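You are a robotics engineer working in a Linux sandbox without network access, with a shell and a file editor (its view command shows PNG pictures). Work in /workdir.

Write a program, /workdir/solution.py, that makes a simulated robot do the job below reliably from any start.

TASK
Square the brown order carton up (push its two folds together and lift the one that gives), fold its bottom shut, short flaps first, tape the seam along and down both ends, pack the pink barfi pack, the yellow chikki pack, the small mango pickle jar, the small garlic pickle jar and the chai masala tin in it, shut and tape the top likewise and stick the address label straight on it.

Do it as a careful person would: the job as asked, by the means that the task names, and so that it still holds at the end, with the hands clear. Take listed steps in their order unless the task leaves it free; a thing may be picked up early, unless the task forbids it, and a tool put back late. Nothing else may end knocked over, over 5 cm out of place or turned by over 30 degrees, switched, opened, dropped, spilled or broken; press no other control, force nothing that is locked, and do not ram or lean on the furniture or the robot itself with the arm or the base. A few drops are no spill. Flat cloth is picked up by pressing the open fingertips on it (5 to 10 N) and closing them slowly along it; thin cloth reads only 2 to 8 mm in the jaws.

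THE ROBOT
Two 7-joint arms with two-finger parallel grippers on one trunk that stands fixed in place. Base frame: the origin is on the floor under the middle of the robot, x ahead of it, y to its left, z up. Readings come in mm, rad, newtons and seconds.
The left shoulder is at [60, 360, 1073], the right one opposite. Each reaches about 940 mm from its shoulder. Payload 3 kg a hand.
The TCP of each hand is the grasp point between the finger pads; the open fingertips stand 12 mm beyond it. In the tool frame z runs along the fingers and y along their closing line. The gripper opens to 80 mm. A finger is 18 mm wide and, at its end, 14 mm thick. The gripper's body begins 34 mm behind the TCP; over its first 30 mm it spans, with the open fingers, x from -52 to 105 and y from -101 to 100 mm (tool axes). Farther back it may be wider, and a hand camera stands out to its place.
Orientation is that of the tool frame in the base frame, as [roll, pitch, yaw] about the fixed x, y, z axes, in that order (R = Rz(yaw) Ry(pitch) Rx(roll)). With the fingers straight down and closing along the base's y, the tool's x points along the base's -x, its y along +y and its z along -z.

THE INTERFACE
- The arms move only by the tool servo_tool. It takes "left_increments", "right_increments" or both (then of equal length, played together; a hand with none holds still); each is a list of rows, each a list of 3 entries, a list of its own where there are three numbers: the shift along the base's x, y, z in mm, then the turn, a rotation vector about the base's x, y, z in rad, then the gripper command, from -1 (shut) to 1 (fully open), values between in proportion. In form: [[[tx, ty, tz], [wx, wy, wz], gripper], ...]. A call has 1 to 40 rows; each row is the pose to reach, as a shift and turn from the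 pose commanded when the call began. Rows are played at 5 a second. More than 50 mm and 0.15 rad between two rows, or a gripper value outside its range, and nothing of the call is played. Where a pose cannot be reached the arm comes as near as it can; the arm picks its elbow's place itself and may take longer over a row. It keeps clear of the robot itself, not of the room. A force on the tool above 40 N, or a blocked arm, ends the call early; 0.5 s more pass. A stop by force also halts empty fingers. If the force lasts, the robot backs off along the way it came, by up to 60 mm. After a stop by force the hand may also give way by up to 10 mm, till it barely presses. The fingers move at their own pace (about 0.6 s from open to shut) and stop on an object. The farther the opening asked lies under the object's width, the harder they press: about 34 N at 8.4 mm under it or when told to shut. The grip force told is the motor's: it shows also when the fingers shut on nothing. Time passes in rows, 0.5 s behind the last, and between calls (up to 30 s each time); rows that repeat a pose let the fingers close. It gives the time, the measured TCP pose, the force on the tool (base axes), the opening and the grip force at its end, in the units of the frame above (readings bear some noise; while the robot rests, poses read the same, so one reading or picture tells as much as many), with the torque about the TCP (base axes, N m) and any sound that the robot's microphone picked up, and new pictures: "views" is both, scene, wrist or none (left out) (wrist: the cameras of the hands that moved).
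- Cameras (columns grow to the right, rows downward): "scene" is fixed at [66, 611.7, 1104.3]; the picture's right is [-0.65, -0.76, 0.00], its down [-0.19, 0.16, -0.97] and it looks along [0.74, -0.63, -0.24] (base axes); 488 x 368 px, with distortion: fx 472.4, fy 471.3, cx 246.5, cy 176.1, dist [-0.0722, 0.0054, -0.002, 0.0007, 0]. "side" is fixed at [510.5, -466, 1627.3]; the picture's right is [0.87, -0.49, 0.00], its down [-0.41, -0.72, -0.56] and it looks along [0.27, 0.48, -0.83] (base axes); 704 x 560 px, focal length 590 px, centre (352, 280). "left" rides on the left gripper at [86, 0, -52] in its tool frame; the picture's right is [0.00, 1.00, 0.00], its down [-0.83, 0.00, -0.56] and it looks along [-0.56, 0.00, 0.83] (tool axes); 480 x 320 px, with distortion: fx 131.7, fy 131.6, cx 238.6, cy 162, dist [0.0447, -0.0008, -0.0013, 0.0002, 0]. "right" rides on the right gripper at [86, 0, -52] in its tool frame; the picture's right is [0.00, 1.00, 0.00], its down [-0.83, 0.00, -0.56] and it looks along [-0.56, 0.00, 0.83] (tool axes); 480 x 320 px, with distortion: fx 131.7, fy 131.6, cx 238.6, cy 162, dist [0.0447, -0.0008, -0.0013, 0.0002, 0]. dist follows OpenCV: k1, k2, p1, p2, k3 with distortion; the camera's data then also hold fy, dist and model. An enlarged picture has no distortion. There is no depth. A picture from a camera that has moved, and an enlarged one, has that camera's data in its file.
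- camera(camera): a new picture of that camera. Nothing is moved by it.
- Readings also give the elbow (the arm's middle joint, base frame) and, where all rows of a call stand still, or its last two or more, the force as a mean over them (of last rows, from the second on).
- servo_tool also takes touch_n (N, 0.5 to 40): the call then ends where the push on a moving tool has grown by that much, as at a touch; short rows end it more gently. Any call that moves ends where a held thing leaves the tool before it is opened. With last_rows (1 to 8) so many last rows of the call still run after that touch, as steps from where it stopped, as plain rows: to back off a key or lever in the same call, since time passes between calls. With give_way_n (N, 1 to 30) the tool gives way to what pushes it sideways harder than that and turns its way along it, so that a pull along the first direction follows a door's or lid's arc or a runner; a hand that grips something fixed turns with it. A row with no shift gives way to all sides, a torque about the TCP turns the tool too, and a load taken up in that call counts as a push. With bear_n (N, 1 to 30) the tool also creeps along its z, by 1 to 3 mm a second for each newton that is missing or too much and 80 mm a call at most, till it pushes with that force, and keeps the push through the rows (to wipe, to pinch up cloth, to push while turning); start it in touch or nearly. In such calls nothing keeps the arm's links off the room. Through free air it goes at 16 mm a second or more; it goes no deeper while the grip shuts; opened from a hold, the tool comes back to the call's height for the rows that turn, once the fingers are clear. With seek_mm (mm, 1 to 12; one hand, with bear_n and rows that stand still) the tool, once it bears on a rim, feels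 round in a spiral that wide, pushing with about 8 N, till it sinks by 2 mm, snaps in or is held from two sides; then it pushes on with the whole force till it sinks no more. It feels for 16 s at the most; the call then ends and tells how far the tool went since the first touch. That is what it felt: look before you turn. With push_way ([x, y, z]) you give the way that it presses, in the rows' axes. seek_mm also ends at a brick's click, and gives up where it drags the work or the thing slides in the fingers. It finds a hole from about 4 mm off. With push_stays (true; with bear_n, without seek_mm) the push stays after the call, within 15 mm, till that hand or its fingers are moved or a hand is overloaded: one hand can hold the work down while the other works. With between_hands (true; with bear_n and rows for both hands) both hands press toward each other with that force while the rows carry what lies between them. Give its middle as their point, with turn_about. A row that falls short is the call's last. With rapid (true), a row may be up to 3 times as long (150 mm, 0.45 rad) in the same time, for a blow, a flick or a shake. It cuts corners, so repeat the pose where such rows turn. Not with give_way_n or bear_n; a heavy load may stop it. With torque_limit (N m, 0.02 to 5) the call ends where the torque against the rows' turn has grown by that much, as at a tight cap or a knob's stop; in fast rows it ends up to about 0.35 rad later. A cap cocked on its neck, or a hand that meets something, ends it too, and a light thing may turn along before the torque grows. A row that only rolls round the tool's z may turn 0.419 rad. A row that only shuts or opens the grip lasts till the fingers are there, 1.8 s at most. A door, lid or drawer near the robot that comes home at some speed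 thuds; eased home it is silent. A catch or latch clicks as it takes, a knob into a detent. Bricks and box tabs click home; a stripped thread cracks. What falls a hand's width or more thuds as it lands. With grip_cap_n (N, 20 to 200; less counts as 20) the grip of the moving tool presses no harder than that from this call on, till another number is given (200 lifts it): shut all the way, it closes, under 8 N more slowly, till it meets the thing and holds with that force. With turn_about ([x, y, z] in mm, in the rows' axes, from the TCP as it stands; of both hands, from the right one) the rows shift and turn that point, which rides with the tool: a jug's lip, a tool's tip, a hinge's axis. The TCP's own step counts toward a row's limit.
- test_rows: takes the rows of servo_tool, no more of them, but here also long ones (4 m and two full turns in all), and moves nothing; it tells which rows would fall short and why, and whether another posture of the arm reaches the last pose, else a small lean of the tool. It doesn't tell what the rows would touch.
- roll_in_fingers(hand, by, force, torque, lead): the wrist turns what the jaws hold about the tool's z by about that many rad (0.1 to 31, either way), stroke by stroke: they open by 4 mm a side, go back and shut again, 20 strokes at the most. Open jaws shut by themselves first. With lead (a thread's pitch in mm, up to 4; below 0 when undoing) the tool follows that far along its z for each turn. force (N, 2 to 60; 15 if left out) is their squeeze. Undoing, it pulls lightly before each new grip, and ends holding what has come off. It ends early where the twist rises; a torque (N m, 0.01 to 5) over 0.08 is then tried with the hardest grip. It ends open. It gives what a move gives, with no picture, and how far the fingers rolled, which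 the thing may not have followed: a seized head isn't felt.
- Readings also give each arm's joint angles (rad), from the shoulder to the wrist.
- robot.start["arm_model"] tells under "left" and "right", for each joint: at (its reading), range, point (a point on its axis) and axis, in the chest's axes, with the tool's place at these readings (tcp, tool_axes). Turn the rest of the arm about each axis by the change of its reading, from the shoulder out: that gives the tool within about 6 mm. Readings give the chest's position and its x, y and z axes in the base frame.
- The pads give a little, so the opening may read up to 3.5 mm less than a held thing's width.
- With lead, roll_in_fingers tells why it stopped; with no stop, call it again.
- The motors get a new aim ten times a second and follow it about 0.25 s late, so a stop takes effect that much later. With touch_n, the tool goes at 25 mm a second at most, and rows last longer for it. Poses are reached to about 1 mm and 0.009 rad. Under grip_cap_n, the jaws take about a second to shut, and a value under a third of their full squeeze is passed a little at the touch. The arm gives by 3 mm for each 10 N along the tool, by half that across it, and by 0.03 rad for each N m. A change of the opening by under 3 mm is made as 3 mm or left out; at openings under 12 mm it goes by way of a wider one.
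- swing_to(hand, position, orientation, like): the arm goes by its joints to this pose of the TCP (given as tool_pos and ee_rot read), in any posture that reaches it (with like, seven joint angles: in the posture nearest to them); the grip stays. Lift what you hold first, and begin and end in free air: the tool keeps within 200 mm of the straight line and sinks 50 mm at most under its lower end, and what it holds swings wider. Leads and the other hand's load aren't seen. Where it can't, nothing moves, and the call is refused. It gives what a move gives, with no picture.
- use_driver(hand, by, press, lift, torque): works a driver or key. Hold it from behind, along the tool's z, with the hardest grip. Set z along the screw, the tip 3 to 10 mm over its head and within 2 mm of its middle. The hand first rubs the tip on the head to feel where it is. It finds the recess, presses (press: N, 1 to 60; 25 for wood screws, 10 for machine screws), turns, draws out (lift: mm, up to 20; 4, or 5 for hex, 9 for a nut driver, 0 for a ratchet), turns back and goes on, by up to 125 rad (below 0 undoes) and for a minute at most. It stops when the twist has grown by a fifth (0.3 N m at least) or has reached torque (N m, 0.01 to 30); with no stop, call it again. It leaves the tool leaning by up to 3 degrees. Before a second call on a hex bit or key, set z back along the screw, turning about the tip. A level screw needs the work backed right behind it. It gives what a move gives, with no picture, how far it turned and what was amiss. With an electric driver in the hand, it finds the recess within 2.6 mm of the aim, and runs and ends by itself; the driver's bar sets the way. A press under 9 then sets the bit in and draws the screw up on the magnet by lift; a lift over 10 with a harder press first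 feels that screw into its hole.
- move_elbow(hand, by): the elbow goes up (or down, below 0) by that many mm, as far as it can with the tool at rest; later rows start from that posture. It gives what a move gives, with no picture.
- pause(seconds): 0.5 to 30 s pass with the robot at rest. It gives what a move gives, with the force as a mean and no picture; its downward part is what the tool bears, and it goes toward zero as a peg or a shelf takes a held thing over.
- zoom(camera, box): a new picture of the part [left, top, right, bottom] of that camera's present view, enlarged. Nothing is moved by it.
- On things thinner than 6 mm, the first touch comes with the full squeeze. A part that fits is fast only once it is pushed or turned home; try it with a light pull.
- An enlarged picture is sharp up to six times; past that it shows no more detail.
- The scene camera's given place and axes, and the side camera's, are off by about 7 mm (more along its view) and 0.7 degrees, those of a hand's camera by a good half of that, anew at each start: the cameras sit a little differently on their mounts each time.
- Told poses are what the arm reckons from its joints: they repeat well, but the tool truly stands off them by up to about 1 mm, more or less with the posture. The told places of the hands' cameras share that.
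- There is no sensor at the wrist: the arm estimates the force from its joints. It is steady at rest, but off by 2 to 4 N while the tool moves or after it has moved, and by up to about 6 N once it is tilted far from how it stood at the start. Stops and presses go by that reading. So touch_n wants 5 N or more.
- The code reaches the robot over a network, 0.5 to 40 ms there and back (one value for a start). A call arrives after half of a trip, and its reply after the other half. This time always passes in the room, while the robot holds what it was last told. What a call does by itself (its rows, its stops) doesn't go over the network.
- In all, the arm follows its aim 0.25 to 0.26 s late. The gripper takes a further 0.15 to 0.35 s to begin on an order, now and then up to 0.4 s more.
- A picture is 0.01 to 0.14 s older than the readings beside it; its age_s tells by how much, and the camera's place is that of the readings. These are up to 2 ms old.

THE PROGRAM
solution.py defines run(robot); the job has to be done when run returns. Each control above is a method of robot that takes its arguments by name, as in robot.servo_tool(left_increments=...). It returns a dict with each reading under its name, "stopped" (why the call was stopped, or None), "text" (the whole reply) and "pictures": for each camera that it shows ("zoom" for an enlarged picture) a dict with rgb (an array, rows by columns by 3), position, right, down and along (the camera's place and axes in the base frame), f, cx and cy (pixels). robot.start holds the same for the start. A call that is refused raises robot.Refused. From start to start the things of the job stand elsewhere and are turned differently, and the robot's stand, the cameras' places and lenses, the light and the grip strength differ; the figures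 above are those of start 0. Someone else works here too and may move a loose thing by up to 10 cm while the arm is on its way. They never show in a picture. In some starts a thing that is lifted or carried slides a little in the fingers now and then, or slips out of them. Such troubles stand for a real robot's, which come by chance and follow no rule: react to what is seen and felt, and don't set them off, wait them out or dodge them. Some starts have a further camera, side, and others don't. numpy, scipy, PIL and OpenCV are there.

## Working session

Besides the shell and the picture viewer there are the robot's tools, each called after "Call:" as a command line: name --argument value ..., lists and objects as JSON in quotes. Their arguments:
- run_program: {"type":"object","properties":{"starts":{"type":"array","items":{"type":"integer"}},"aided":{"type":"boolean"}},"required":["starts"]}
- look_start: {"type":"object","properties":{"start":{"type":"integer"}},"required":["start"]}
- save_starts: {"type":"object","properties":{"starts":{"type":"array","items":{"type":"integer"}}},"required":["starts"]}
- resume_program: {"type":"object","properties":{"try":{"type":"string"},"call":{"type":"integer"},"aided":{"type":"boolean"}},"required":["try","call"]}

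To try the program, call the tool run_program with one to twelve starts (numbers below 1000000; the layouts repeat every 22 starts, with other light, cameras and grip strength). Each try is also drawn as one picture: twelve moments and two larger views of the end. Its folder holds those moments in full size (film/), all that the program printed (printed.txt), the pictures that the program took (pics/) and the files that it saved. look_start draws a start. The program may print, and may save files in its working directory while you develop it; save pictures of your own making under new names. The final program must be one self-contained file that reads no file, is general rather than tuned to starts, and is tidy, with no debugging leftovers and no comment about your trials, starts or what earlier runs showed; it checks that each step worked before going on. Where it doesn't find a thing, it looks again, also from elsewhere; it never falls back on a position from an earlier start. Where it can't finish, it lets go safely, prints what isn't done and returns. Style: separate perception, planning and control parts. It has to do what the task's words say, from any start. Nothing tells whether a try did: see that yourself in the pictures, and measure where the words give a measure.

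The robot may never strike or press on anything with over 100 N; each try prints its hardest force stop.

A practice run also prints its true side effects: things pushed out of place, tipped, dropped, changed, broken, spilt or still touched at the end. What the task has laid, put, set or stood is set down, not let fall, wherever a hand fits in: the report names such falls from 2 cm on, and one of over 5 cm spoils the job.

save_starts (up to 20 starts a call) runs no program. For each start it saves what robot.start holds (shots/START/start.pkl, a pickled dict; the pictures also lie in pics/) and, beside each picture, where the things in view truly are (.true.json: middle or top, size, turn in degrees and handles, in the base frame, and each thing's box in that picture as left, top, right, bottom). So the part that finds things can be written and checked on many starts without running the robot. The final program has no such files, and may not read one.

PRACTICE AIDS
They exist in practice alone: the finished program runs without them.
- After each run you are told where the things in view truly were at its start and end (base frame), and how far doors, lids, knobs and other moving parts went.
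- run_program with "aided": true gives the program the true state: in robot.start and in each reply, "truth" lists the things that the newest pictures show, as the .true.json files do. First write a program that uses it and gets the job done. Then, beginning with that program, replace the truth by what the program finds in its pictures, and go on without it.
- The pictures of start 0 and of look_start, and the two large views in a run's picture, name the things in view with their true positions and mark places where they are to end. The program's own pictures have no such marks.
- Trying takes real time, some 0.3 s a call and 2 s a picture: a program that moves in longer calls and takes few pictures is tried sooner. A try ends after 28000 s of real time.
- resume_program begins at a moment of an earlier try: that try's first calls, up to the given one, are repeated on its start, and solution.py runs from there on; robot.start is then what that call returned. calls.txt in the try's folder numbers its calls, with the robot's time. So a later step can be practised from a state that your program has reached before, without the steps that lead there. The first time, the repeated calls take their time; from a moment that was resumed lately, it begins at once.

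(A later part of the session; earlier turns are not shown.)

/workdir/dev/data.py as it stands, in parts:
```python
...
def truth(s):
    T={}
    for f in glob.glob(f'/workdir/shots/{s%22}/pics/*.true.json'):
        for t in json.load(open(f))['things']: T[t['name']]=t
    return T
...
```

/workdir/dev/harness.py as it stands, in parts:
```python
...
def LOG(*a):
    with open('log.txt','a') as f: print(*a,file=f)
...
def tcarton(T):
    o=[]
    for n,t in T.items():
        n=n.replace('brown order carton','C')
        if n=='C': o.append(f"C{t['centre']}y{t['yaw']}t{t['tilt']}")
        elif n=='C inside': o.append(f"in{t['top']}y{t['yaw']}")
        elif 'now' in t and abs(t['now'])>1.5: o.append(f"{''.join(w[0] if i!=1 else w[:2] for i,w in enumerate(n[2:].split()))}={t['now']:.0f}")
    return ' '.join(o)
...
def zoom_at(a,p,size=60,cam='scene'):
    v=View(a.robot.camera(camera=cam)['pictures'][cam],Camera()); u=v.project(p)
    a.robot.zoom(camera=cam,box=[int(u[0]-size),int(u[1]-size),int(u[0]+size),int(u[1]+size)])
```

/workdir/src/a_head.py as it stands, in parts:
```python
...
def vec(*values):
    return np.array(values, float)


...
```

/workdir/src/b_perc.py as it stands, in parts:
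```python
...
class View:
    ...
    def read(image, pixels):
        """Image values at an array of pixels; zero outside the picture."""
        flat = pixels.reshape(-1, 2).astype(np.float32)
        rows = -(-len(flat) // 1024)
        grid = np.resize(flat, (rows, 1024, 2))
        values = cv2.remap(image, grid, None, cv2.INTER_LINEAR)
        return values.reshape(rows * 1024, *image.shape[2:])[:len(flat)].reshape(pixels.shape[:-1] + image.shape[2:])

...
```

```bash
cd /workdir/dev; ls ../shots | head -40; cat data.py | head -30; python3 - <<'E'
import re
for r in ['086_start1','086_start6','086_start15','086_start18']:
    L=open(f'/workdir/runs/{r}/log.txt').read().split('\n')
    print('=====',r)
    for l in L:
        if l.startswith(('==','!!')) or 'find_thing tape' in l or 'heard' in l or 'reach' in l:
            l=re.sub(r'\s+',' ',l)
            if l.startswith('==') and int((l.split()[1]).replace('end','99'))<6: continue
            print(l[:200])
E
```

```text
0
1
10
11
12
13
14
15
16
17
18
19
2
3
4
5
6
7
8
9
import json,glob,cv2,numpy as np,os,re
def load(f):
    p=json.load(open(f[:-4]+'.json')); p={k:(np.array(v,float) if isinstance(v,list) else v) for k,v in p.items()}
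    p['rgb']=cv2.imread(f)[:,:,::-1].copy(); return p
def truth(s):
    T={}
    for f in glob.glob(f'/workdir/shots/{s%22}/pics/*.true.json'):
        for t in json.load(open(f))['things']: T[t['name']]=t
    return T
def proj(p,P):
    d=np.atleast_2d(P)-p['position']; z=d@p['along']; x=d@p['right']/z; y=d@p['down']/z
    k=p.get('dist',np.zeros(5)); r=x*x+y*y; s=1+k[0]*r+k[1]*r*r
    return np.c_[p['cx']+p['f']*(x*s+2*k[2]*x*y+k[3]*(r+2*x*x)),p['cy']+p.get('fy',p['f'])*(y*s+k[2]*(r+2*y*y)+2*k[3]*x*y)],z
===== 086_start1
 find_thing tape gun -> (815.0,-519.8,18.3) | [854.0, -489.0, 769.0]y18.0t0 | pics [11, 12, 14, 15] 0.3s
== 6 tape the bottom #110 t307
 find_thing tape gun -> (815.7,-519.5,18.4) | | pics [118, 121] 0.1s
 find_thing tape gun -> (815.6,-520.0,18.4) | [854.0, -489.0, 769.0]y18.0t0 | pics [124] 0.0s
#130 t348 tape>tape_far_end r[ 809.2 -431.8 1062.6] F[ 2. -0.1 0.6] w0.0 heard: thud stopped in row 7 (right hand): the held thing left the tool; the commanded pose is now the measured one
!! stopped in row 7 (right hand): the held thing left the tool; the commanded pose is now the measured one
== 6 tape the bottom #141 t366
 find_thing tape gun -> (867.2,-517.6,15.9) | | pics [149, 152] 0.1s
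 find_thing tape gun -> (867.1,-517.5,16.0) | | pics [155, 158] 0.1s
#160 t401 approach>travel r[ 852. -514.8 871.2] F[0.3 1.3 0.4] w51.4 right hand out of reach, approached as far as the arm can: row 11 (row 11: the arm is stretched; short by 11.0 mm and 0.0 rad)
!! a pose is out of reach
== 6 tape the bottom #173 t423
 find_thing tape gun -> (867.1,-517.6,16.0) | | pics [181, 184] 0.1s
#186 t449 approach>travel r[ 852. -515.4 870.4] F[1. 0.9 0.5] w51.4 right hand out of reach, approached as far as the arm can: row 11 (row 11: the arm is stretched; short by 9.0 mm and 0.0 rad)
!! a pose is out of reach
== 6 tape the bottom #199 t471
 find_thing tape gun -> (867.2,-517.7,15.9) | | pics [207, 210] 0.1s
#212 t497 approach>travel r[ 851.6 -514.6 871.6] F[0.1 0.8 0.4] w51.4 right hand out of reach, approached as far as the arm can: row 11 (row 11: the arm is stretched; short by 11.0 mm and 0.0 rad)
!! a pose is out of reach
== 6 tape the bottom #225 t520
 find_thing tape gun -> (867.3,-517.6,15.9) | | pics [233, 236] 0.1s
#238 t545 approach>travel r[ 850.9 -514.6 871.3] F[0.6 1.8 0.3] w51.4 right hand out of reach, approached as far as the arm can: row 11 (row 11: the arm is stretched; short by 11.0 mm and 0.0 rad)
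!! a pose is out of reach
== 6 tape the bottom #252 t570
 find_thing tape gun -> (866.9,-517.5,16.0) | | pics [260, 263] 0.1s
#265 t596 approach>travel r[ 851.6 -514.7 870.4] F[-0.3 1.7 0.8] w51.4 right hand out of reach, approached as far as the arm can: row 11 (row 11: the arm is stretched; short by 10.0 mm and 0.0 rad)
!! a pose is out of reach
== 6 tape the bottom #278 t619
 find_thing tape gun -> (867.3,-517.6,16.0) | | pics [286, 289] 0.1s
#291 t645 approach>travel r[ 851.3 -514.5 871.8] F[ 0.5 -0.4 0.2] w51.4 right hand out of reach, approached as far as the arm can: row 11 (row 11: the arm is stretched; short by 11.0 mm and 0.0 rad)
!! a pose is out of reach
== end #301 t665
===== 086_start6
 find_thing tape gun -> (814.1,-538.6,-6.1) | | pics [11, 12, 14, 15] 0.3s
== 6 tape the bottom #121 t325
 find_thing tape gun -> (814.8,-538.5,-5.8) | | pics [129, 132] 0.1s
 find_thing tape gun -> (813.8,-538.9,-5.9) | [863.0, -526.0, 769.0]y-6.0t0 | pics [135] 0.0s
#148 t380 tape_far_end>roll r[ 874.7 -133.1 1066.2] F[ 5. 1.4 -3.6] w22.3 M[-0.28, -0.53, -0.21] heard: rip, rip
#152 t388 tape_seam>feel r[ 824.4 -114.5 1107.3] F[-1.1 2.4 4.5] w21.9 M[0.02, 0.61, -0.21] heard: rip
#154 t392 tape_seam>roll r[ 747.6 -87.4 1107.2] F[0.5 1.6 6.1] w21.9 M[0.03, 0.51, 0.01] heard: rip, rip
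#157 t404 tape_seam>roll r[ 508.3 -5.8 1101.4] F[-0.6 1. 6.7] w22.0 M[-0.07, 0.05, -0.11] heard: rip, rip, rip, rip
#161 t420 tape_near_end>roll r[383.9 37.6 986. ] F[-7.2 4.1 7.1] w23.2 M[-0.58, -0.7, -0.09] heard: rip
#174 t435 tape_near_end>feel r[407.2 29.1 985.6] F[-2.3 3.3 4.5] w23.6 M[-0.51, -0.68, -0.15] heard: rip
!! the tape gun met nothing
#190 t461 let_go>put_back r[ 649.3 -399.1 1101. ] F[ 0.8 0.1 -4.7] w21.9 M[-0.25, 0.41, -0.16] heard: snap
== 6 tape the bottom #200 t482
 find_thing tape gun -> (820.4,-540.2,-6.0) | | pics [208, 211] 0.1s
 find_thing tape gun -> (797.3,-537.9,-5.7) | [869.0, -527.0, 769.0]y-6.0t0 | pics [214] 0.0s
 find_thing tape gun -> (820.3,-540.1,-5.9) | | pics [217, 220] 0.1s
#225 t528 tape>take_gun r[ 838.4 -542.2 767.2] F[0.5 0.7 1.2] w26.9 right hand out of reach, approached as far as the arm can: row 5 (row 5: the arm is stretched; short by 5.0 mm and 0.0 rad)
#240 t555 tape_far_end>roll r[ 844.4 -123.4 1067.7] F[ 6.1 0.3 -3. ] w24.5 M[-0.34, -0.77, -0.12] heard: rip
#241 t559 tape_far_end>roll r[ 807.2 -110.1 1115.6] F[ 0.1 2. -2.9] w21.9 M[0.0, 0.22, -0.04] heard: rip
#245 t566 tape_seam>roll r[ 731.5 -85.5 1109.6] F[-0.3 2.3 7.7] w21.9 M[0.02, 0.69, -0.09] heard: rip, rip
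#248 t578 tape_seam>roll r[ 490.5 -6.1 1102.1] F[-2.3 2.8 5.1] w21.9 M[-0.03, 0.14, -0.22] heard: rip, rip, rip
!! the tape gun met nothing
#281 t634 let_go>put_back r[ 649.3 -398.3 1100.3] F[ 0.3 1.3 -2.9] w21.9 M[-0.38, 0.42, 0.0] heard: snap
== 6 tape the bottom #290 t652
 find_thing tape gun -> (822.2,-540.0,-5.7) | | pics [298, 301] 0.1s
 find_thing tape gun -> (821.1,-540.5,-5.7) | [871.0, -527.0, 769.0]y-6.0t0 | pics [304] 0.0s
#307 t686 tape>take_gun r[ 839.3 -540.8 766.3] F[-0.9 2.1 0.9] w26.9 right hand out of reach, approached as far as the arm can: row 5 (row 5: the arm is stretched; short by 5.0 mm and 0.0 rad)
!! a pose is out of reach
== 6 tape the bottom #320 t712
 find_thing tape gun -> (822.2,-540.0,-5.6) | | pics [328, 331] 0.1s
 find_thing tape gun -> (821.1,-540.5,-5.8) | [871.0, -527.0, 769.0]y-6.0t0 | pics [334] 0.0s
#337 t745 tape>take_gun r[ 839.6 -541.8 766.9] F[0.2 0.6 0.5] w26.9 right hand out of reach, approached as far as the arm can: row 5 (row 5: the arm is stretched; short by 5.0 mm and 0.0 rad)
!! a pose is out of reach
== 6 tape the bottom #350 t770
 find_thing tape gun -> (822.1,-539.9,-5.7) | | pics [358, 361] 0.1s
 find_thing tape gun -> (821.2,-540.1,-5.7) | [871.0, -527.0, 769.0]y-6.0t0 | pics [364] 0.1s
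#367 t804 tape>take_gun r[ 839. -541.9 768.7] F[-0.6 0.7 0.6] w26.9 right hand out of reach, approached as far as the arm can: row 5 (row 5: the arm is stretched; short by 6.0 mm and 0.0 rad)
!! a pose is out of reach
== 6 tape the bottom #380 t828
 find_thing tape gun -> (822.2,-539.8,-5.7) | | pics [388, 391] 0.1s
 find_thing tape gun -> (821.2,-540.1,-5.7) | [871.0, -527.0, 769.0]y-6.0t0 | pics [394] 0.0s
#397 t862 tape>take_gun r[ 839.7 -541.7 767.9] F[-1. 1.4 0.5] w26.9 right hand out of reach, approached as far as the arm can: row 5 (row 5: the arm is stretched; short by 6.0 mm and 0.0 rad)
!! a pose is out of reach
== 6 tape the bottom #410 t887
 find_thing tape gun -> (822.1,-539.9,-5.7) | | pics [418, 421] 0.1s
 find_thing tape gun -> (820.9,-540.3,-5.7) | [871.0, -527.0, 769.0]y-6.0t0 | pics [424] 0.0s
#427 t920 tape>take_gun r[ 838.9 -541.1 767.4] F[0.5 0.8 0.3] w26.9 right hand out of reach, approached as far as the arm can: row 5 (row 5: the arm is stretched; short by 5.0 mm and 0.0 rad)
!! a pose is out of reach
== end #437 t942
===== 086_start15
 find_thing tape gun -> (809.9,-523.3,17.5) | [850.0, -494.0, 769.0]y18.0t0 | pics [11, 12, 14, 15] 0.4s
== 6 tape the bottom #121 t328
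 find_thing tape gun -> (810.5,-523.8,17.7) | | pics [129, 132] 0.1s
 find_thing tape gun -> (809.5,-524.4,17.8) | [850.0, -494.0, 769.0]y18.0t0 | pics [135] 0.0s
#149 t385 tape_far_end>roll r[ 871.1 -134.6 1066.7] F[ 4.5 -0.1 -0.8] w22.5 M[-0.42, -0.91, 0.29] heard: rip, rip
#152 t392 tape_seam>feel r[ 823.3 -115.6 1107.9] F[-0.4 3.2 2.5] w21.8 M[-0.11, -0.18, 0.2] heard: rip
#155 t397 tape_seam>roll r[ 747.7 -87. 1107.3] F[1.7 2. 8.6] w21.8 M[0.01, 0.24, 0.36] heard: rip, rip
#158 t409 tape_seam>roll r[ 510.6 1.6 1101.8] F[-1.4 1.2 10.2] w22.0 M[-0.17, -0.72, 0.17] heard: rip, rip, rip, rip
#162 t425 tape_near_end>roll r[386.5 48.3 986.4] F[-7.7 4.7 10.1] w22.7 M[-0.56, -1.53, 0.04] heard: rip
!! the tape didn't run down the near end
#173 t448 let_go>put_back r[ 650.1 -400.4 1099.8] F[-1.4 0.8 -5.5] w21.8 M[-0.2, 0.11, -0.04] heard: snap
== 6 tape the bottom #183 t467
 find_thing tape gun -> (818.1,-521.2,17.9) | | pics [191, 194] 0.1s
 find_thing tape gun -> (816.8,-522.1,17.9) | [857.0, -492.0, 769.0]y18.0t0 | pics [197] 0.0s
#212 t524 tape_far_end>roll r[ 867. -127.3 1067.5] F[6.3 1.4 0. ] w23.0 M[-0.4, -1.18, 0.44] heard: rip, rip
#216 t532 tape_seam>feel r[ 821.8 -110.5 1108.4] F[0.2 1.5 7.1] w21.8 M[-0.1, -0.08, 0.24] heard: rip
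#218 t536 tape_seam>roll r[ 745.4 -84.7 1108.1] F[0.9 2.4 8.8] w21.8 M[0.04, 0.09, 0.29] heard: rip, rip
#221 t548 tape_seam>roll r[ 505.9 -2.6 1102.4] F[-1.5 2.4 10.3] w22.0 M[-0.22, -0.55, 0.28] heard: rip, rip, rip, rip
#225 t564 tape_near_end>roll r[381.9 39.9 986.8] F[-4.1 2.6 7.8] w23.2 M[-0.38, -1.16, 0.27] heard: rip
#244 t585 tape_near_end>feel r[412.8 28.6 986.5] F[-1.2 2.6 8.2] w23.5 M[-0.56, -1.16, 0.41] heard: rip
!! the tape gun met nothing
#254 t604 let_go>put_back r[ 650.3 -400.4 1100.1] F[-0.9 2.1 -4.3] w21.8 M[-0.23, 0.06, -0.01] heard: snap
== 6 tape the bottom #263 t622
 find_thing tape gun -> (815.2,-521.7,17.5) | | pics [271, 274] 0.1s
 find_thing tape gun -> (813.4,-522.9,17.5) | [855.0, -492.0, 769.0]y18.0t0 | pics [277] 0.0s
!! stopped in row 6 (right hand): the held thing left the tool; the commanded pose is now the measured one
== 6 tape the bottom #295 t681
 find_thing tape gun -> (798.5,-542.1,14.2) | | pics [303, 306] 0.1s
 find_thing tape gun -> (799.0,-542.3,14.3) | | pics [309, 312] 0.1s
 find_thing tape gun -> (797.2,-542.9,14.2) | [840.0, -515.0, 769.0]y14.0t0 | pics [315] 0.1s
#328 t744 tape_far_end>roll r[ 863. -120.2 1066.9] F[ 3.9 1.6 -1.9] w22.3 M[-0.16, -1.29, 0.31] heard: rip, rip
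#332 t752 tape_seam>feel r[ 811.8 -103.8 1107.3] F[0.6 1.9 4.5] w21.8 M[-0.03, -0.06, 0.44] heard: rip
#335 t757 tape_seam>roll r[ 734.3 -79.9 1106.8] F[-0.6 1.9 8.6] w21.8 M[-0.05, 0.08, 0.35] heard: rip, rip
#338 t769 tape_seam>roll r[ 491.6 -6.6 1099.5] F[-1. 2.1 6. ] w22.0 M[-0.05, -0.3, 0.44] heard: rip, rip, rip
#340 t774 tape_near_end>hold_down l[706.3 -4.3 953.8] F[ 8.9 -0.4 9.2] w79.9 heard: rip
!! the tape gun met nothing
#370 t821 let_go>lift r[ 400.9 21.9 1058.8] F[ 0.3 1.5 -0.1] w21.8 M[-0.07, -0.06, 0.41] heard: snap
== 6 tape the bottom #380 t844
 find_thing tape gun -> (814.8,-522.6,17.9) | | pics [388, 391] 0.1s
 find_thing tape gun -> (814.5,-522.4,17.8) | | pics [394, 397] 0.1s
 find_thing tape gun -> (813.5,-523.7,17.7) | [854.0, -493.0, 769.0]y18.0t0 | pics [400] 0.0s
#414 t909 tape_far_end>roll r[ 829.3 -124.1 1067.5] F[ 4.4 1. -0.5] w22.4 M[-0.38, -1.1, 0.37] heard: rip, rip
#418 t917 tape_seam>feel r[ 781.4 -107.1 1107.8] F[-0.8 2.5 7.6] w21.8 M[-0.08, 0.02, 0.3] heard: rip
#420 t921 tape_seam>roll r[ 704.2 -81.4 1107.5] F[2.3 0.6 8.1] w21.8 M[0.15, -0.02, 0.56] heard: rip, rip
#423 t933 tape_seam>roll r[ 463.8 -3.9 1099.3] F[-0.8 1.4 1.7] w21.8 M[-0.09, -0.22, 0.34] heard: rip, rip, rip
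#425 t939 tape_near_end>hold_down l[676.4 -5. 951.1] F[ 6.5 -0.6 8. ] w79.9 heard: snap, rip
!! the tape didn't run down the near end
#440 t970 let_go>lift r[ 352.7 31.6 1057. ] F[-1.4 3. -1.1] w21.8 M[0.01, -0.07, 0.25] heard: snap, thud
== end #476 t1036
===== 086_start18
 find_thing tape gun -> (759.9,-488.0,6.1) | [806.0, -465.0, 769.0]y6.0t0 | pics [11, 12, 14, 15] 0.3s
== 6 tape the bottom #121 t327
 find_thing tape gun -> (760.4,-487.7,6.2) | | pics [129, 132] 0.1s
 find_thing tape gun -> (737.8,-490.9,6.6) | [806.0, -465.0, 769.0]y6.0t0 | pics [135] 0.0s
 find_thing tape gun -> (760.6,-487.9,6.2) | | pics [138, 141] 0.1s
#161 t400 tape_far_end>roll r[ 859.8 -127.9 1067. ] F[ 6.5 -3.2 -4.1] w23.9 M[-0.06, -0.77, -0.03] heard: rip
#162 t405 tape_far_end>roll r[ 822.7 -112.3 1114.6] F[ 1.1 -0.2 -2.2] w22.0 M[0.09, 0.27, -0.03] heard: rip
#164 t407 tape_seam>feel r[ 822.8 -113. 1109. ] F[ 2.2 -0.7 3.6] w22.0 M[0.0, 0.49, 0.09] heard: rip
#166 t411 tape_seam>roll r[ 747. -84.3 1108.4] F[ 1.8 -0.9 6.3] w21.8 M[0.5, 0.55, -0.08] heard: rip, rip
#169 t423 tape_seam>roll r[ 510.1 4.3 1102.4] F[ 2.3 -0.4 4.7] w22.4 M[0.09, -0.21, 0.08] heard: rip, rip, rip, rip
#176 t443 tape_near_end>feel r[395.1 47.5 984.4] F[-2.8 2. -3.4] w22.0 M[0.3, 0.53, -0.08] heard: rip
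#177 t446 tape_near_end>roll r[396.3 46.4 942.6] F[-3.8 2. -1.9] w22.0 M[0.36, 0.75, 0.03] heard: rip
#180 t452 cut_tape>roll r[ 467. 20.6 1021.6] F[-2.3 0.3 -4. ] w22.7 M[0.29, 0.67, -0.26] heard: snap
#186 t470 put_back>set_down r[ 781.8 -483.3 953. ] F[ 1. -0.8 2.3] w0.0 heard: thud stopped in row 10 (right hand): the held thing left the tool; the commanded pose is now the measured one
!! stopped in row 10 (right hand): the held thing left the tool; the commanded pose is now the measured one
== 6 tape the bottom #199 t492
 find_thing tape gun -> None | | pics [207, 210] 0.0s
 find_thing tape gun -> None | | pics [213, 215] 0.1s
 find_thing tape gun -> None | | pics [217, 219] 0.2s
 find_thing tape gun -> None | | pics [221, 223] 0.2s
 find_thing tape gun -> None | | pics [225, 227] 0.3s
!! the tape gun isn't to be seen
== 6 tape the bottom #238 t559
 find_thing tape gun -> None | | pics [246, 249] 0.0s
 find_thing tape gun -> None | | pics [252, 254] 0.1s
 find_thing tape gun -> None | | pics [256, 258] 0.2s
 find_thing tape gun -> None | | pics [260, 262] 0.2s
 find_thing tape gun -> None | | pics [264, 266] 0.3s
!! the tape gun isn't to be seen
== 6 tape the bottom #277 t626
 find_thing tape gun -> None | | pics [285, 288] 0.0s
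 find_thing tape gun -> None | | pics [291, 293] 0.2s
 find_thing tape gun -> None | | pics [295, 297] 0.2s
 find_thing tape gun -> None | | pics [299, 301] 0.2s
 find_thing tape gun -> None | | pics [303, 305] 0.3s
!! the tape gun isn't to be seen
== 6 tape the bottom #316 t693
 find_thing tape gun -> None | | pics [324, 327] 0.0s
 find_thing tape gun -> None | | pics [330, 332] 0.2s
 find_thing tape gun -> None | | pics [334, 336] 0.2s
 find_thing tape gun -> None | | pics [338, 340] 0.2s
 find_thing tape gun -> None | | pics [342, 344] 0.3s
!! the tape gun isn't to be seen
== 6 tape the bottom #355 t761
 find_thing tape gun -> None | | pics [363, 366] 0.0s
 find_thing tape gun -> None | | pics [369, 371] 0.1s
 find_thing tape gun -> None | | pics [373, 375] 0.2s
 find_thing tape gun -> None | | pics [377, 379] 0.3s
 find_thing tape gun -> None | | pics [381, 383] 0.3s
!! the tape gun isn't to be seen
== 6 tape the bottom #395 t830
 find_thing tape gun -> None | | pics [404, 407] 0.0s
 find_thing tape gun -> None | | pics [410, 412] 0.1s
 find_thing tape gun -> None | | pics [414, 416] 0.2s
 find_thing tape gun -> None | | pics [418, 420] 0.2s
 find_thing tape gun -> None | | pics [422, 424] 0.3s
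!! the tape gun isn't to be seen
== end #432 t896
```

```bash
cd /workdir/dev; python3 - <<'E'
import re
for r,a,b in [('086_start6',155,176),('086_start15',156,166),('086_start18',167,181),('086_start13',0,0)]:
    L=open(f'/workdir/runs/{r}/log.txt').read().split('\n')
    print('=====',r)
    for l in L:
        m=re.match(r'#(\d+) ',l)
        if m and (a<=int(m.group(1))<=b or (a==0 and 'near_end' in l)):
            l=re.sub(r'\s+',' ',l)
            print(l[:200])
E
python3 - <<'E'
import sys; sys.path.insert(0,'/workdir/dev')
from data import *
for s in range(20):
    T=truth(s)
    g=[t for n,t in T.items() if 'gun' in n or 'dispenser' in n]
    print(s,[(t.get('centre'),t.get('yaw')) for t in g])
E
```

```text
===== 086_start6
#155 t396 tape_seam>release_seam l[ 657.6 151.9 1021.4] F[0.4 0.2 2.3] w80.0 
#156 t397 release_seam>lift l[ 657.6 152.1 1021.5] F[1. 0.6 2. ] w80.0 
#157 t404 tape_seam>roll r[ 508.3 -5.8 1101.4] F[-0.6 1. 6.7] w22.0 M[-0.07, 0.05, -0.11] heard: rip, rip, rip, rip
#158 t408 tape>tape_near_end l[717.9 -10.9 979.8] F[0.8 0.4 1.1] w80.0 
#159 t410 tape_near_end>hold_down l[719.4 -10.8 948.8] F[ 4.1 -0.5 4.2] w80.0 
#160 t412 hold_down>bear l[723.1 -10.8 943.6] F[11.6 -2.6 24.6] w78.8 
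#161 t420 tape_near_end>roll r[383.9 37.6 986. ] F[-7.2 4.1 7.1] w23.2 M[-0.58, -0.7, -0.09] heard: rip
#162 t421 tape_near_end>feel r[384.2 38.3 985.7] F[-10.7 4.7 8.5] w23.2 M[-0.63, -0.72, -0.24] 
#163 t423 tape_near_end>feel r[392.1 34.6 985.4] F[-1.9 3.4 6.6] w23.6 M[-0.68, -0.62, -0.23] 
#164 t424 tape_near_end>feel r[392.7 34. 985.5] F[-2.4 3.8 5.4] w23.5 M[-0.59, -0.62, -0.21] 
#165 t425 tape_near_end>feel r[394.5 33.8 985.7] F[-2.3 2.9 4.9] w23.5 M[-0.57, -0.64, -0.23] 
#166 t426 tape_near_end>feel r[395.5 33.2 985.7] F[-2.1 3.5 4.9] w23.5 M[-0.55, -0.61, -0.18] 
#167 t427 tape_near_end>feel r[397.4 32.6 985.1] F[-0.3 2.6 4.8] w23.6 M[-0.51, -0.7, -0.06] 
#168 t428 tape_near_end>feel r[397.9 31.9 985.2] F[-1.9 2.7 5. ] w23.6 M[-0.54, -0.68, -0.09] 
#169 t429 tape_near_end>feel r[399.9 31.8 985.5] F[-2.2 3.1 4.8] w23.6 M[-0.51, -0.65, -0.18] 
#170 t430 tape_near_end>feel r[401. 31.5 985.6] F[-2. 2.7 4.7] w23.6 M[-0.49, -0.63, -0.12] 
#171 t431 tape_near_end>feel r[402.2 30.4 985.5] F[-2.3 3.1 4.7] w23.6 M[-0.47, -0.62, -0.15] 
#172 t432 tape_near_end>feel r[404.6 30.3 985.6] F[-2.3 2.5 4.7] w23.6 M[-0.52, -0.65, -0.12] 
#173 t434 tape_near_end>feel r[405.3 29.9 985.7] F[-2.3 2.9 4.5] w23.6 M[-0.51, -0.66, -0.12] 
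#174 t435 tape_near_end>feel r[407.2 29.1 985.6] F[-2.3 3.3 4.5] w23.6 M[-0.51, -0.68, -0.15] heard: rip
#175 t436 tape_near_end>feel r[408.6 28.8 985.6] F[-3.1 3.3 4.6] w23.6 M[-0.55, -0.69, -0.27] 
#176 t437 tape_near_end>feel r[409.4 28.4 985.5] F[-2.9 3.8 5. ] w23.6 M[-0.55, -0.67, -0.27] 
===== 086_start15
#156 t401 tape_seam>release_seam l[ 663.3 153.7 1019.6] F[ 2.5 -0.2 -1.7] w79.9 
#157 t402 release_seam>lift l[ 663.5 153.8 1019.5] F[ 2.6 -0.2 -1.6] w79.9 
#158 t409 tape_seam>roll r[ 510.6 1.6 1101.8] F[-1.4 1.2 10.2] w22.0 M[-0.17, -0.72, 0.17] heard: rip, rip, rip, rip
#159 t414 tape>tape_near_end l[719.5 -10.1 979.5] F[ 2.7 -0.3 -0.6] w79.9 
#160 t415 tape_near_end>hold_down l[721. -9.6 949.4] F[ 6.2 -1.2 2.5] w79.9 
#161 t417 hold_down>bear l[724.9 -9.8 943.2] F[13.2 -3.8 25.1] w79.0 
#162 t425 tape_near_end>roll r[386.5 48.3 986.4] F[-7.7 4.7 10.1] w22.7 M[-0.56, -1.53, 0.04] heard: rip
#163 t426 tape_near_end>feel r[387.3 48.2 987. ] F[-11. 6.7 11.4] w22.7 M[-0.6, -1.47, -0.03] 
#164 t428 tape_near_end>feel r[388.1 48.8 986.7] F[-18.4 8.2 14.1] w22.7 M[-0.79, -1.31, -0.2] 
#165 t430 tape_near_end>roll r[396.8 44.4 945.7] F[-0.9 2.1 13.6] w28.0 M[-0.73, -2.07, 0.07] 
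#166 t432 let_go>wait l[725.3 -9.5 943.2] F[13.1 -3.1 25.7] w77.7 r[396.7 44.4 945.7] F[-0.9 2. 13.6] w28.0 M[-0.73, -2.06, 0.07] 
===== 086_start18
#167 t415 tape_seam>release_seam l[ 663.6 156.7 1022.2] F[-1.1 -1. 0.1] w79.8 
#168 t416 release_seam>lift l[ 663.7 156.7 1022.1] F[-1. -0.9 0. ] w79.8 
#169 t423 tape_seam>roll r[ 510.1 4.3 1102.4] F[ 2.3 -0.4 4.7] w22.4 M[0.09, -0.21, 0.08] heard: rip, rip, rip, rip
#170 t428 tape>tape_near_end l[719.4 -7.5 979.1] F[ 0.3 -1.3 0.7] w79.8 
#171 t429 tape_near_end>hold_down l[719.1 -8.3 946.5] F[-0.5 -0.9 2.1] w79.8 
#172 t431 hold_down>bear l[719.5 -8.2 943.2] F[-7.7 1.7 25.8] w79.9 
#173 t439 tape_near_end>roll r[389.1 49.4 984.8] F[ 2. -0.8 -3.4] w22.0 M[0.31, 0.29, 0.29] 
#174 t440 tape_near_end>feel r[390.7 48.4 984.4] F[ 2. -0.4 -3.9] w22.0 M[0.31, 0.36, 0.25] 
#175 t442 tape_near_end>feel r[394.3 47.9 984.5] F[-0.4 0.5 -3.9] w22.0 M[0.22, 0.38, 0.06] 
#176 t443 tape_near_end>feel r[395.1 47.5 984.4] F[-2.8 2. -3.4] w22.0 M[0.3, 0.53, -0.08] heard: rip
#177 t446 tape_near_end>roll r[396.3 46.4 942.6] F[-3.8 2. -1.9] w22.0 M[0.36, 0.75, 0.03] heard: rip
#178 t450 cut_tape>roll r[ 448.3 27.4 1006.8] F[-0.4 1. -2.9] w22.7 M[0.28, 0.64, -0.07] 
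#179 t451 cut_tape>roll r[ 462.1 22.3 1018. ] F[ 0.2 -0.5 -3.5] w22.7 M[0.29, 0.36, -0.03] 
#180 t452 cut_tape>roll r[ 467. 20.6 1021.6] F[-2.3 0.3 -4. ] w22.7 M[0.29, 0.67, -0.26] heard: snap
#181 t455 tape_near_end>roll r[ 393.8 47.7 1014.1] F[ 0.2 -0.5 -3.4] w22.7 M[0.36, 0.47, -0.08] 
===== 086_start13
#148 t391 tape>tape_near_end l[722.6 -9.7 979.4] F[-0.3 -0.5 -1.3] w80.2 
#149 t392 tape_near_end>hold_down l[722. -9.9 945.9] F[-2. 0.3 -0.7] w80.2 
#151 t403 tape_near_end>roll r[392.4 51. 984. ] F[-1.8 3.3 0.1] w22.0 M[-0.36, 0.4, -0.36] 
#152 t404 tape_near_end>feel r[394.5 50.3 984.4] F[-2.2 3.4 -0.1] w22.0 M[-0.49, 0.44, -0.49] 
#153 t405 tape_near_end>feel r[397.9 48.5 984.9] F[-1.7 3. -0.3] w22.0 M[-0.41, 0.41, -0.31] 
#154 t406 tape_near_end>feel r[399.2 48.6 984.5] F[-3.3 4.3 -0.2] w22.0 M[-0.42, 0.36, -0.45] 
#155 t407 tape_near_end>feel r[399.8 48.9 985.3] F[-4.8 5. -0.2] w22.0 M[-0.36, 0.53, -0.52] heard: rip
#156 t408 tape_near_end>feel r[400. 48.7 984.8] F[-6.6 5.1 0.1] w22.0 M[-0.3, 0.56, -0.47] 
#157 t411 tape_near_end>roll r[401.7 47.7 942.9] F[-9.9 5. 0.7] w22.0 M[-0.09, 0.67, -0.42] heard: rip
#160 t419 tape_near_end>roll r[ 397. 49.1 1013.7] F[-2.6 3.6 -0.9] w22.4 M[-0.27, 0.27, -0.45] 
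#427 t1039 tape>tape_near_end l[716.3 3.2 897.2] F[-1. -0.1 -0.2] w80.2 
#428 t1040 tape_near_end>hold_down l[715.7 2.8 864.7] F[-1. 0.2 -0.9] w80.2 
#430 t1050 tape_near_end>roll r[385.7 60.9 902.2] F[-1.9 2.6 -1.1] w22.0 M[-0.32, 0.31, -0.58] 
#431 t1052 tape_near_end>feel r[387.9 59.5 901.7] F[-1.9 2.6 -0.9] w22.0 M[-0.37, 0.36, -0.56] 
#432 t1053 tape_near_end>feel r[391.4 58.8 901.7] F[-2.3 2.4 -1.1] w22.0 M[-0.33, 0.25, -0.55] 
#433 t1054 tape_near_end>feel r[392.7 57.7 902.1] F[-1.5 2.6 -0.7] w22.0 M[-0.38, 0.3, -0.58] 
#434 t1055 tape_near_end>feel r[393.2 58.2 902.2] F[-4.5 3. -1.1] w22.0 M[-0.27, 0.5, -0.58] 
#435 t1056 tape_near_end>feel r[393.5 57.9 901.8] F[-5.8 3.4 -0.6] w22.0 M[-0.32, 0.46, -0.59] heard: rip
#436 t1057 tape_near_end>feel r[394.3 57.4 902.4] F[-7.1 4.3 -0.9] w22.0 M[-0.23, 0.48, -0.59] 
#437 t1060 tape_near_end>roll r[395.5 57.2 864.8] F[-10.3 5. -0.9] w22.0 M[-0.14, 0.68, -0.5] heard: rip
#439 t1066 tape_near_end>roll r[390.1 58.6 930.4] F[-2. 2. 0.4] w22.4 M[-0.49, 0.08, -0.47] 
0 []
1 []
2 []
3 []
4 []
5 []
6 []
7 [([766.0, -480.0, 769.0], 9.0)]
8 []
9 []
10 []
11 []
12 []
13 []
14 []
15 []
16 []
17 []
18 []
19 []
```

```bash
cd /workdir/dev; cat x8.py; cat build.py; grep -n "find_carton" ../runs/086_start6/log.txt | sed -n 14,22p | cut -c1-260; sed -n '/== 6 tape/,/#158/p' ../runs/086_start6/log.txt | cut -c1-170 | tr -s ' ' | tail -24
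```

```text
def experiment(j):
    a=j.arms
    def far():
        arms, carton = j.arms, j.carton; low=-52
        arms.go("right", taping(carton, 150, 60, 85).shifted(-150 * carton.place.axes[:, 1]), step=30)
        arms.go("right", taping(carton, 150, 40, 85), taping(carton, 146, low, 70), step=25)
        for x in range(141,112,-3):
            arms.go("right", taping(carton, x, low, 70), step=4, hold=2)
            LOG('x',x,round(arms.push_at("right", ROLLER, carton.place.axes @ X),1))
        for z in (-40,-30,-20,-10):
            j.roll((x,z,70)); LOG('z',z,round(arms.push_at("right", ROLLER, carton.place.axes @ X),1))
        j.roll((x + 3, -4, 70), (133, 4, 72), (131, 12, 75), (123, 15, 80), (116, 20, 85))
    j.tape_far_end=far
    j.tape()
# build.py [final | until=N halt=0/1 resume=RUN:CALL]
import sys,glob,pickle
src=''.join(open(f).read() for f in sorted(glob.glob('/workdir/src/[a-z]_*.py')))
if 'final' not in sys.argv:
    o=dict(a.split('=') for a in sys.argv[1:]); st=None
    if 'resume' in o:
        r,n=o['resume'].split(':'); d=glob.glob(f'/workdir/runs/{r}*')[0]; f=open(d+'/state.pk','rb')
        while True:
            try: x=pickle.load(f)
            except EOFError: break
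            if x[0]==int(n) or 'exp' in o and x[0]<int(n): st=x
        print(d,st[:2]); st=pickle.dumps((int(n),)+st[1:])
    src+=f"\nRESUME={st!r}\nUNTIL={o.get('until',99)}\nHALT={o.get('halt',1)}\n"+open('/workdir/dev/harness.py').read()
    if 'exp' in o: src+=open('/workdir/dev/'+o['exp']+'.py').read()
open('/workdir/solution.py','w').write(src); compile(src,'solution.py','exec')
201:  find_carton_among  -> (658.4,-61.0,-18.2) skew90.5 [86.6 85.6 85.4 88.6] | C[631.0, -143.0, 876.0]y-18.0t90 in[658.0, -61.0, 921.0]y-18.0 bbof=90 fbof=90 lbof=90 rbof=90 bwa=90 rwa=90 lwa=90 | pics [199, 200] 1.1s
208:  find_carton  -> (658.6,-61.3,-18.2) skew90.6 [ 90.   98.  101.   93.7] | C[631.0, -144.0, 876.0]y-18.0t90 in[658.0, -61.0, 921.0]y-18.0 lbof=90 lwa=90 fbof=90 bbof=90 bwa=90 rbof=90 | pics [206] 0.3s
290:  find_carton  -> (633.9,-59.1,-16.1) skew90.3 [90.  85.1 90.  87.4] | C[610.0, -143.0, 876.0]y-16.0t90 in[634.0, -60.0, 921.0]y-16.0 bbof=90 fbof=90 rbof=90 lbof=90 bwa=90 rwa=90 lwa=90 | pics [289, 290] 0.5s
291:  find_carton  -> (634.0,-59.1,-16.1) skew90.3 [83.7 85.1 85.2 87.5] | C[610.0, -143.0, 876.0]y-16.0t90 in[634.0, -60.0, 921.0]y-16.0 bbof=90 fbof=90 rbof=90 lbof=90 bwa=90 rwa=90 lwa=90 | pics [289, 290] 0.6s
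292:  find_carton_among  -> (633.9,-59.1,-16.1) skew90.3 [90.  85.1 90.  87.4] | C[610.0, -143.0, 876.0]y-16.0t90 in[634.0, -60.0, 921.0]y-16.0 bbof=90 fbof=90 rbof=90 lbof=90 bwa=90 rwa=90 lwa=90 | pics [289, 290] 1.1s
299:  find_carton  -> (634.6,-59.8,-16.0) skew90.7 [ 90.  112.4 102.4  98.1] | C[610.0, -145.0, 876.0]y-16.0t90 in[634.0, -61.0, 921.0]y-16.0 lbof=90 lwa=90 fbof=90 bbof=90 bwa=90 rbof=90 | pics [296] 0.4s
322:  find_carton  -> (635.2,-59.0,-16.3) skew90.4 [90.  86.9 90.  87.4] | C[611.0, -143.0, 876.0]y-16.0t90 in[635.0, -60.0, 921.0]y-16.0 fbof=90 bbof=90 lbof=90 rbof=90 bwa=90 lwa=90 rwa=90 | pics [319, 320] 0.5s
323:  find_carton  -> (635.2,-59.0,-16.3) skew90.4 [83.3 86.9 88.7 87.4] | C[611.0, -143.0, 876.0]y-16.0t90 in[635.0, -60.0, 921.0]y-16.0 fbof=90 bbof=90 lbof=90 rbof=90 bwa=90 lwa=90 rwa=90 | pics [319, 320] 0.6s
324:  find_carton_among  -> (635.2,-59.0,-16.3) skew90.4 [90.  86.9 90.  87.4] | C[611.0, -143.0, 876.0]y-16.0t90 in[635.0, -60.0, 921.0]y-16.0 fbof=90 bbof=90 lbof=90 rbof=90 bwa=90 lwa=90 rwa=90 | pics [319, 320] 1.1s
#415 t899 look>travel r[ 657.2 -189.2 1112.5] F[-0.5 0.8 1.1] w36.9 
 find_carton -> (637.8,-60.1,-16.2) skew91.0 [ 90. 104.5 103.4 94.7] | C[613.0, -144.0, 876.0]y-16.0t90 in[637.0, -61.0, 921.0]y-16.0 lbof=90 lwa=90 fbof=90 bbof=90 b
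#417 t904 locate>travel r[ 837. -535.1 983.1] F[-1.7 0.9 1.2] w36.9 
#419 t905 travel>lift r[ 837.3 -535.7 990.9] F[ 0.5 1.5 -0.9] w36.9 
#420 t908 locate>travel r[ 797.7 -534.8 971.9] F[0.1 0.9 1.1] w36.9 
 find_thing tape gun -> (822.1,-539.9,-5.7) | | pics [418, 421] 0.1s
#422 t909 travel>lift r[ 797. -535.1 990.8] F[ 0.4 0.5 -0.8] w36.9 
#423 t913 approach>travel r[ 829.5 -540.6 836.6] F[-0.5 1.5 0.6] w51.9 
 find_thing tape gun -> (820.9,-540.3,-5.7) | [871.0, -527.0, 769.0]y-6.0t0 | pics [424] 0.0s
#425 t917 take_gun>descend r[ 829.4 -540.7 767.2] F[0.6 0.9 1.6] w51.9 
#426 t919 take_gun>grip r[ 829.4 -541. 767.2] F[-0.9 0.7 1. ] w26.9 g0.0 
#427 t920 tape>take_gun r[ 838.9 -541.1 767.4] F[0.5 0.8 0.3] w26.9 right hand out of reach, approached as far as the arm can: row 5 (row 5: the arm is stretched; short 
!! a pose is out of reach
#428 t922 let_go>wait l[561.6 -39.5 940.8] F[-4.2 1.3 24.2] w80.0 r[ 839.1 -540.8 767.8] F[0.6 0.6 0.3] w26.9 
#429 t923 let_go>grip l[561.6 -39.5 940.8] F[-4.1 1.3 24.2] w80.0 g0.0 
#430 t924 _run_code>let_go l[560.9 -37.5 942.5] F[-0.2 -0.8 0.6] w80.0 
#431 t926 let_go>grip r[ 839.4 -540.7 767.2] F[0.5 0.5 0.4] w36.9 g0.0 
#432 t928 _run_code>let_go r[ 839.2 -541.6 783.5] F[-0.4 1.2 -1. ] w36.9 
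#433 t930 let_go>lift l[ 560.9 -37.3 1047. ] F[0.5 0. 0.6] w80.0 
#434 t931 travel>lift l[ 560.7 -37.4 1059.8] F[ 1.5 -0.4 0.2] w80.0 
#435 t934 rest>travel l[ 520.2 299.5 1079.4] F[-0.6 -1.7 1.2] w80.0 
#436 t939 let_go>lift r[ 789. -541. 1059.8] F[0.1 0.6 0.9] w36.9 
#437 t942 rest>travel r[ 520.2 -380.2 1080.5] F[0.2 0.4 0.5] w36.9 
== end #437 t942
```

```bash
cd /workdir/dev; grep -n "#1[0-5][0-9] \|find_carton" ../runs/086_start6/log.txt | tr -s ' ' | sed -n '/#119/,/#157/p' | cut -c1-190; cat > x9.py <<'E'
def truth_now(j,tag):
    T={}
    for c in ('scene','left','right'):
        r=j.arms.robot.camera(camera=c); T.update(r['pictures'][c]['T'])
    LOG(tag,tcarton(T),[(n,t.get('centre'),t.get('yaw'),t.get('tilt')) for n,t in T.items() if 'gun' in n])
def experiment(j):
    a=j.arms
    truth_now(j,'now')
    zoom_at(a,vec(560,-20,940),70)
    zoom_at(a,vec(660,-60,940),130)
E
python3 build.py resume=086_start6:157 exp=x9
```

```text
119:#119 t325 look>travel l[ 638.6 63. 1164.2] F[ 1.2 -0.6 -0.2] w80.0 r[ 691.3 -196. 1163.2] F[ 1. 1.3 -0.4] w79.9 
120: find_carton -> (668.5,-63.1,-19.1) skew90.7 [84.3 49.3 86.6 47.3] | C[640.0, -146.0, 876.0]y-19.0t90 in[668.0, -64.0, 921.0]y-19.0 bbof=49 fbof=52 lbof=88 rbof=88 bwa=91 lwa=89 rwa=89 |
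121:== 6 tape the bottom #121 t325
122:#122 t328 rest>travel r[ 520.5 -380.1 1079.6] F[0.4 0.8 1. ] w79.9 
123:#123 t331 tape>travel l[ 593.2 -37.6 1021.9] F[-0.7 1.3 1. ] w80.0 
124:#124 t333 tape>hold_down l[593.4 -37.6 948.9] F[ 0.9 -0.1 10.5] w79.6 
125:#125 t335 hold_down>bear l[593. -38.3 940.8] F[-6. 2.5 24.7] w79.0 
126:#126 t338 look>travel r[ 689.1 -192.7 1111.9] F[-0.1 0.7 0.5] w79.9 
127: find_carton -> (668.2,-62.9,-19.0) skew90.3 [ 90. 90.8 102.8 96.2] | C[640.0, -146.0, 876.0]y-19.0t90 in[668.0, -64.0, 921.0]y-19.0 lbof=90 lwa=90 fbof=90 bbof=90 bwa=90 rbof=90 | pics 
128:#128 t342 locate>travel r[ 834.7 -535.7 982.4] F[1.1 1.1 1.2] w79.9 
129:#130 t344 travel>lift r[ 835.4 -535.5 989.4] F[-0.2 0.8 -0.3] w79.9 
130:#131 t347 locate>travel r[ 800.2 -535. 971.3] F[1.5 0.9 1.3] w79.9 
132:#133 t348 travel>lift r[ 800.8 -535.3 989. ] F[1.2 1.1 0.5] w79.9 
133:#134 t352 approach>travel r[ 823.4 -539.6 836.2] F[0.7 2.2 1.2] w51.9 
135:#136 t355 take_gun>descend r[ 823.1 -539.8 765.8] F[0.3 0.7 0.7] w51.9 
136:#137 t357 take_gun>grip r[ 823.5 -540.2 766.3] F[-0.3 0. 0.9] w26.9 g0.0 
137:#138 t359 tape>take_gun r[ 839. -541.3 766.7] F[-0.4 0.7 0.5] w26.9 
138:#139 t361 seize>grip r[ 838. -541.3 766. ] F[0. 0.8 0.7] w21.9 g32.0 M[-0.04, 0.1, 0.03] 
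139:#140 t365 take_gun>lift r[ 801.1 -541.4 1016.4] F[ 0.5 2.1 -3.1] w21.9 M[-0.42, 0.42, 0.06] 
140:#141 t369 tape>tape_far_end r[ 807.8 -268.1 1153.7] F[-0.9 1.9 -2.1] w21.9 M[-0.1, 0.23, -0.21] 
141:#142 t372 tape>tape_far_end r[ 891.3 -136.9 1024.9] F[-1.2 2.7 -2.9] w21.9 M[-0.05, 0.22, -0.19] 
142:#143 t373 tape_far_end>feel r[ 886.8 -136.1 1024.1] F[-0.5 2.1 -2.4] w21.9 M[-0.16, 0.25, -0.12] 
143:#144 t374 tape_far_end>feel r[ 884.2 -134.8 1023.8] F[-1.3 2.3 -2.8] w21.9 M[-0.05, 0.26, -0.17] 
144:#145 t376 tape_far_end>feel r[ 881.5 -134.7 1023.2] F[ 0.8 2.1 -2.7] w21.9 M[-0.15, 0.03, -0.11] 
145:#146 t377 tape_far_end>feel r[ 879. -134. 1024.6] F[ 4.6 1. -3.1] w21.9 M[-0.25, -0.5, -0.06] 
146:#147 t378 tape_far_end>feel r[ 876.8 -133.3 1025. ] F[ 6.2 -0.2 -1.4] w22.1 M[-0.35, -0.57, 0.05] 
147:#148 t380 tape_far_end>roll r[ 874.7 -133.1 1066.2] F[ 5. 1.4 -3.6] w22.3 M[-0.28, -0.53, -0.21] heard: rip, rip
148:#149 t385 tape_far_end>roll r[ 823.9 -115.1 1114. ] F[-1.3 1.9 -2. ] w21.9 M[0.04, 0.35, -0.24] 
149:#150 t386 tape_seam>feel r[ 824. -114.1 1110.6] F[-1. 2.7 -1.5] w21.9 M[-0.12, 0.35, -0.14] 
150:#151 t387 tape_seam>feel r[ 824. -114.9 1107.7] F[-0.5 1.9 0.8] w21.9 M[-0.03, 0.44, -0.05] 
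151:#152 t388 tape_seam>feel r[ 824.4 -114.5 1107.3] F[-1.1 2.4 4.5] w21.9 M[0.02, 0.61, -0.21] heard: rip
152:#153 t390 tape_seam>feel r[ 824. -114.4 1107.3] F[-0.1 1.7 6.4] w21.9 M[0.05, 0.65, -0.16] 
153:#154 t392 tape_seam>roll r[ 747.6 -87.4 1107.2] F[0.5 1.6 6.1] w21.9 M[0.03, 0.51, 0.01] heard: rip, rip
154:#155 t396 tape_seam>release_seam l[ 657.6 151.9 1021.4] F[0.4 0.2 2.3] w80.0 
155:#156 t397 release_seam>lift l[ 657.6 152.1 1021.5] F[1. 0.6 2. ] w80.0 
156:#157 t404 tape_seam>roll r[ 508.3 -5.8 1101.4] F[-0.6 1. 6.7] w22.0 M[-0.07, 0.05, -0.11] heard: rip, rip, rip, rip
/workdir/runs/086_start6 (121, 6)
```

Call:
resume_program --try "086_start6" --call 157 --aided true

```text
start 6: the program ran to its end; ended at 405 s after 7 calls; force stops 0; side effects: order tape gun is still touched; picture: runs/087_start6/film.png
truly, at the start (base frame, mm): brown order carton middle [691.0, 17.0, 742.0], turned -86.0 degrees; pink barfi pack middle [851.0, 333.0, 758.0], turned 16.0 degrees; brown order carton inside top [646.0, 14.0, 828.0], turned -86.0 degrees; yellow chikki pack middle [905.0, 219.0, 755.0], turned -11.0 degrees; small mango pickle jar middle [677.0, 187.0, 761.0], turned -97.0 degrees; small garlic pickle jar middle [681.0, 325.0, 761.0], turned -88.0 degrees; chai masala tin middle [791.0, 222.0, 761.0], turned -109.0 degrees; address label middle [912.0, -354.0, 815.0], turned -88.0 degrees; brown order carton back bottom flap middle [608.0, -158.0, 752.0], turned to 0.0 degrees (shut 90.0, open 0.0); brown order carton right bottom flap middle [615.0, -193.0, 745.0], turned to -0.0 degrees (shut 90.0, open 0.0); brown order carton back wall middle [702.0, -152.0, 752.0], turned to 178.0 degrees (shut 90.0, open 0.0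); brown order carton right wall middle [704.0, -187.0, 745.0], turned to 2.0 degrees (shut 90.0, open 0.0); brown order carton back top flap middle [796.0, -146.0, 752.0], turned to 0.0 degrees (shut 90.0, open 0.0); brown order carton front bottom flap middle [597.0, 11.0, 742.0], turned to 0.0 degrees (shut 90.0, open 0.0); brown order carton right top flap middle [794.0, -181.0, 745.0], turned to -0.0 degrees (shut 90.0, open 0.0); brown order carton left bottom flap middle [598.0, 46.0, 749.0], turned to 0.0 degrees (shut 90.0, open 0.0)
truly, at the end (base frame, mm): brown order carton middle [625.0, -145.0, 881.0], turned -19.0 degrees; pink barfi pack middle [851.0, 333.0, 758.0], turned 16.0 degrees; brown order carton inside top [649.0, -63.0, 929.0], turned -19.0 degrees; yellow chikki pack middle [905.0, 219.0, 755.0], turned -11.0 degrees; small mango pickle jar middle [677.0, 187.0, 761.0], turned -97.0 degrees; small garlic pickle jar middle [681.0, 325.0, 761.0], turned -88.0 degrees; chai masala tin middle [791.0, 222.0, 761.0], turned -109.0 degrees; address label middle [912.0, -354.0, 815.0], turned -88.0 degrees; red tape gun middle [536.0, -19.0, 1086.0], turned -20.0 degrees; brown order carton back wall middle [683.0, 18.0, 888.0], turned to 90.5 degrees (shut 90.0, open 0.0); brown order carton back bottom flap middle [663.0, -23.0, 936.0], turned to 90.3 degrees (shut 90.0, open 0.0); brown order carton left bottom flap middle [575.0, -38.0, 923.0], turned to 90.0 degrees (shut 90.0, open 0.0); brown order carton front bottom flap middle [634.0, -105.0, 933.0], turned to 90.3 degrees (shut 90.0, open 0.0); brown order carton left wall middle [540.0, -23.0, 872.0], turned to 89.5 degrees (shut 90.0, open 0.0); brown order carton back top flap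 middle [693.0, 17.0, 794.0], turned to 1.1 degrees (shut 90.0, open 0.0); brown order carton right wall middle [768.0, -104.0, 897.0], turned to 89.5 degrees (shut 90.0, open 0.0)
truly, parts that move: brown order carton back bottom flap turns from 90 (shut) to 0 (open) degrees: 0 at the start, 0 to 90.3 on the way, 90.3 at the end; brown order carton right bottom flap turns from 90 (shut) to 0 (open) degrees: -0 at the start, -0 to 116.5 on the way, 90 at the end; brown order carton back wall turns from 90 (shut) to 0 (open) degrees: 178 at the start, 47.4 to 178 on the way, 90.5 at the end; brown order carton right wall turns from 90 (shut) to 0 (open) degrees: 2 at the start, 2 to 132.6 on the way, 89.5 at the end; brown order carton back top flap turns from 90 (shut) to 0 (open) degrees: 0 at the start, -0.6 to 6.3 on the way, 1.1 at the end; brown order carton front bottom flap turns from 90 (shut) to 0 (open) degrees: 0 at the start, -0.1 to 90.3 on the way, 90.3 at the end; brown order carton right top flap turns from 90 (shut) to 0 (open) degrees: -0 at the start, -0 to 0.1 on the way, 0.1 at the end; brown order carton left bottom flap turns from 90 (shut) to 0 (open) degrees: 0 at the start, 0 to 116.2 on the way, 90 at the end
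```

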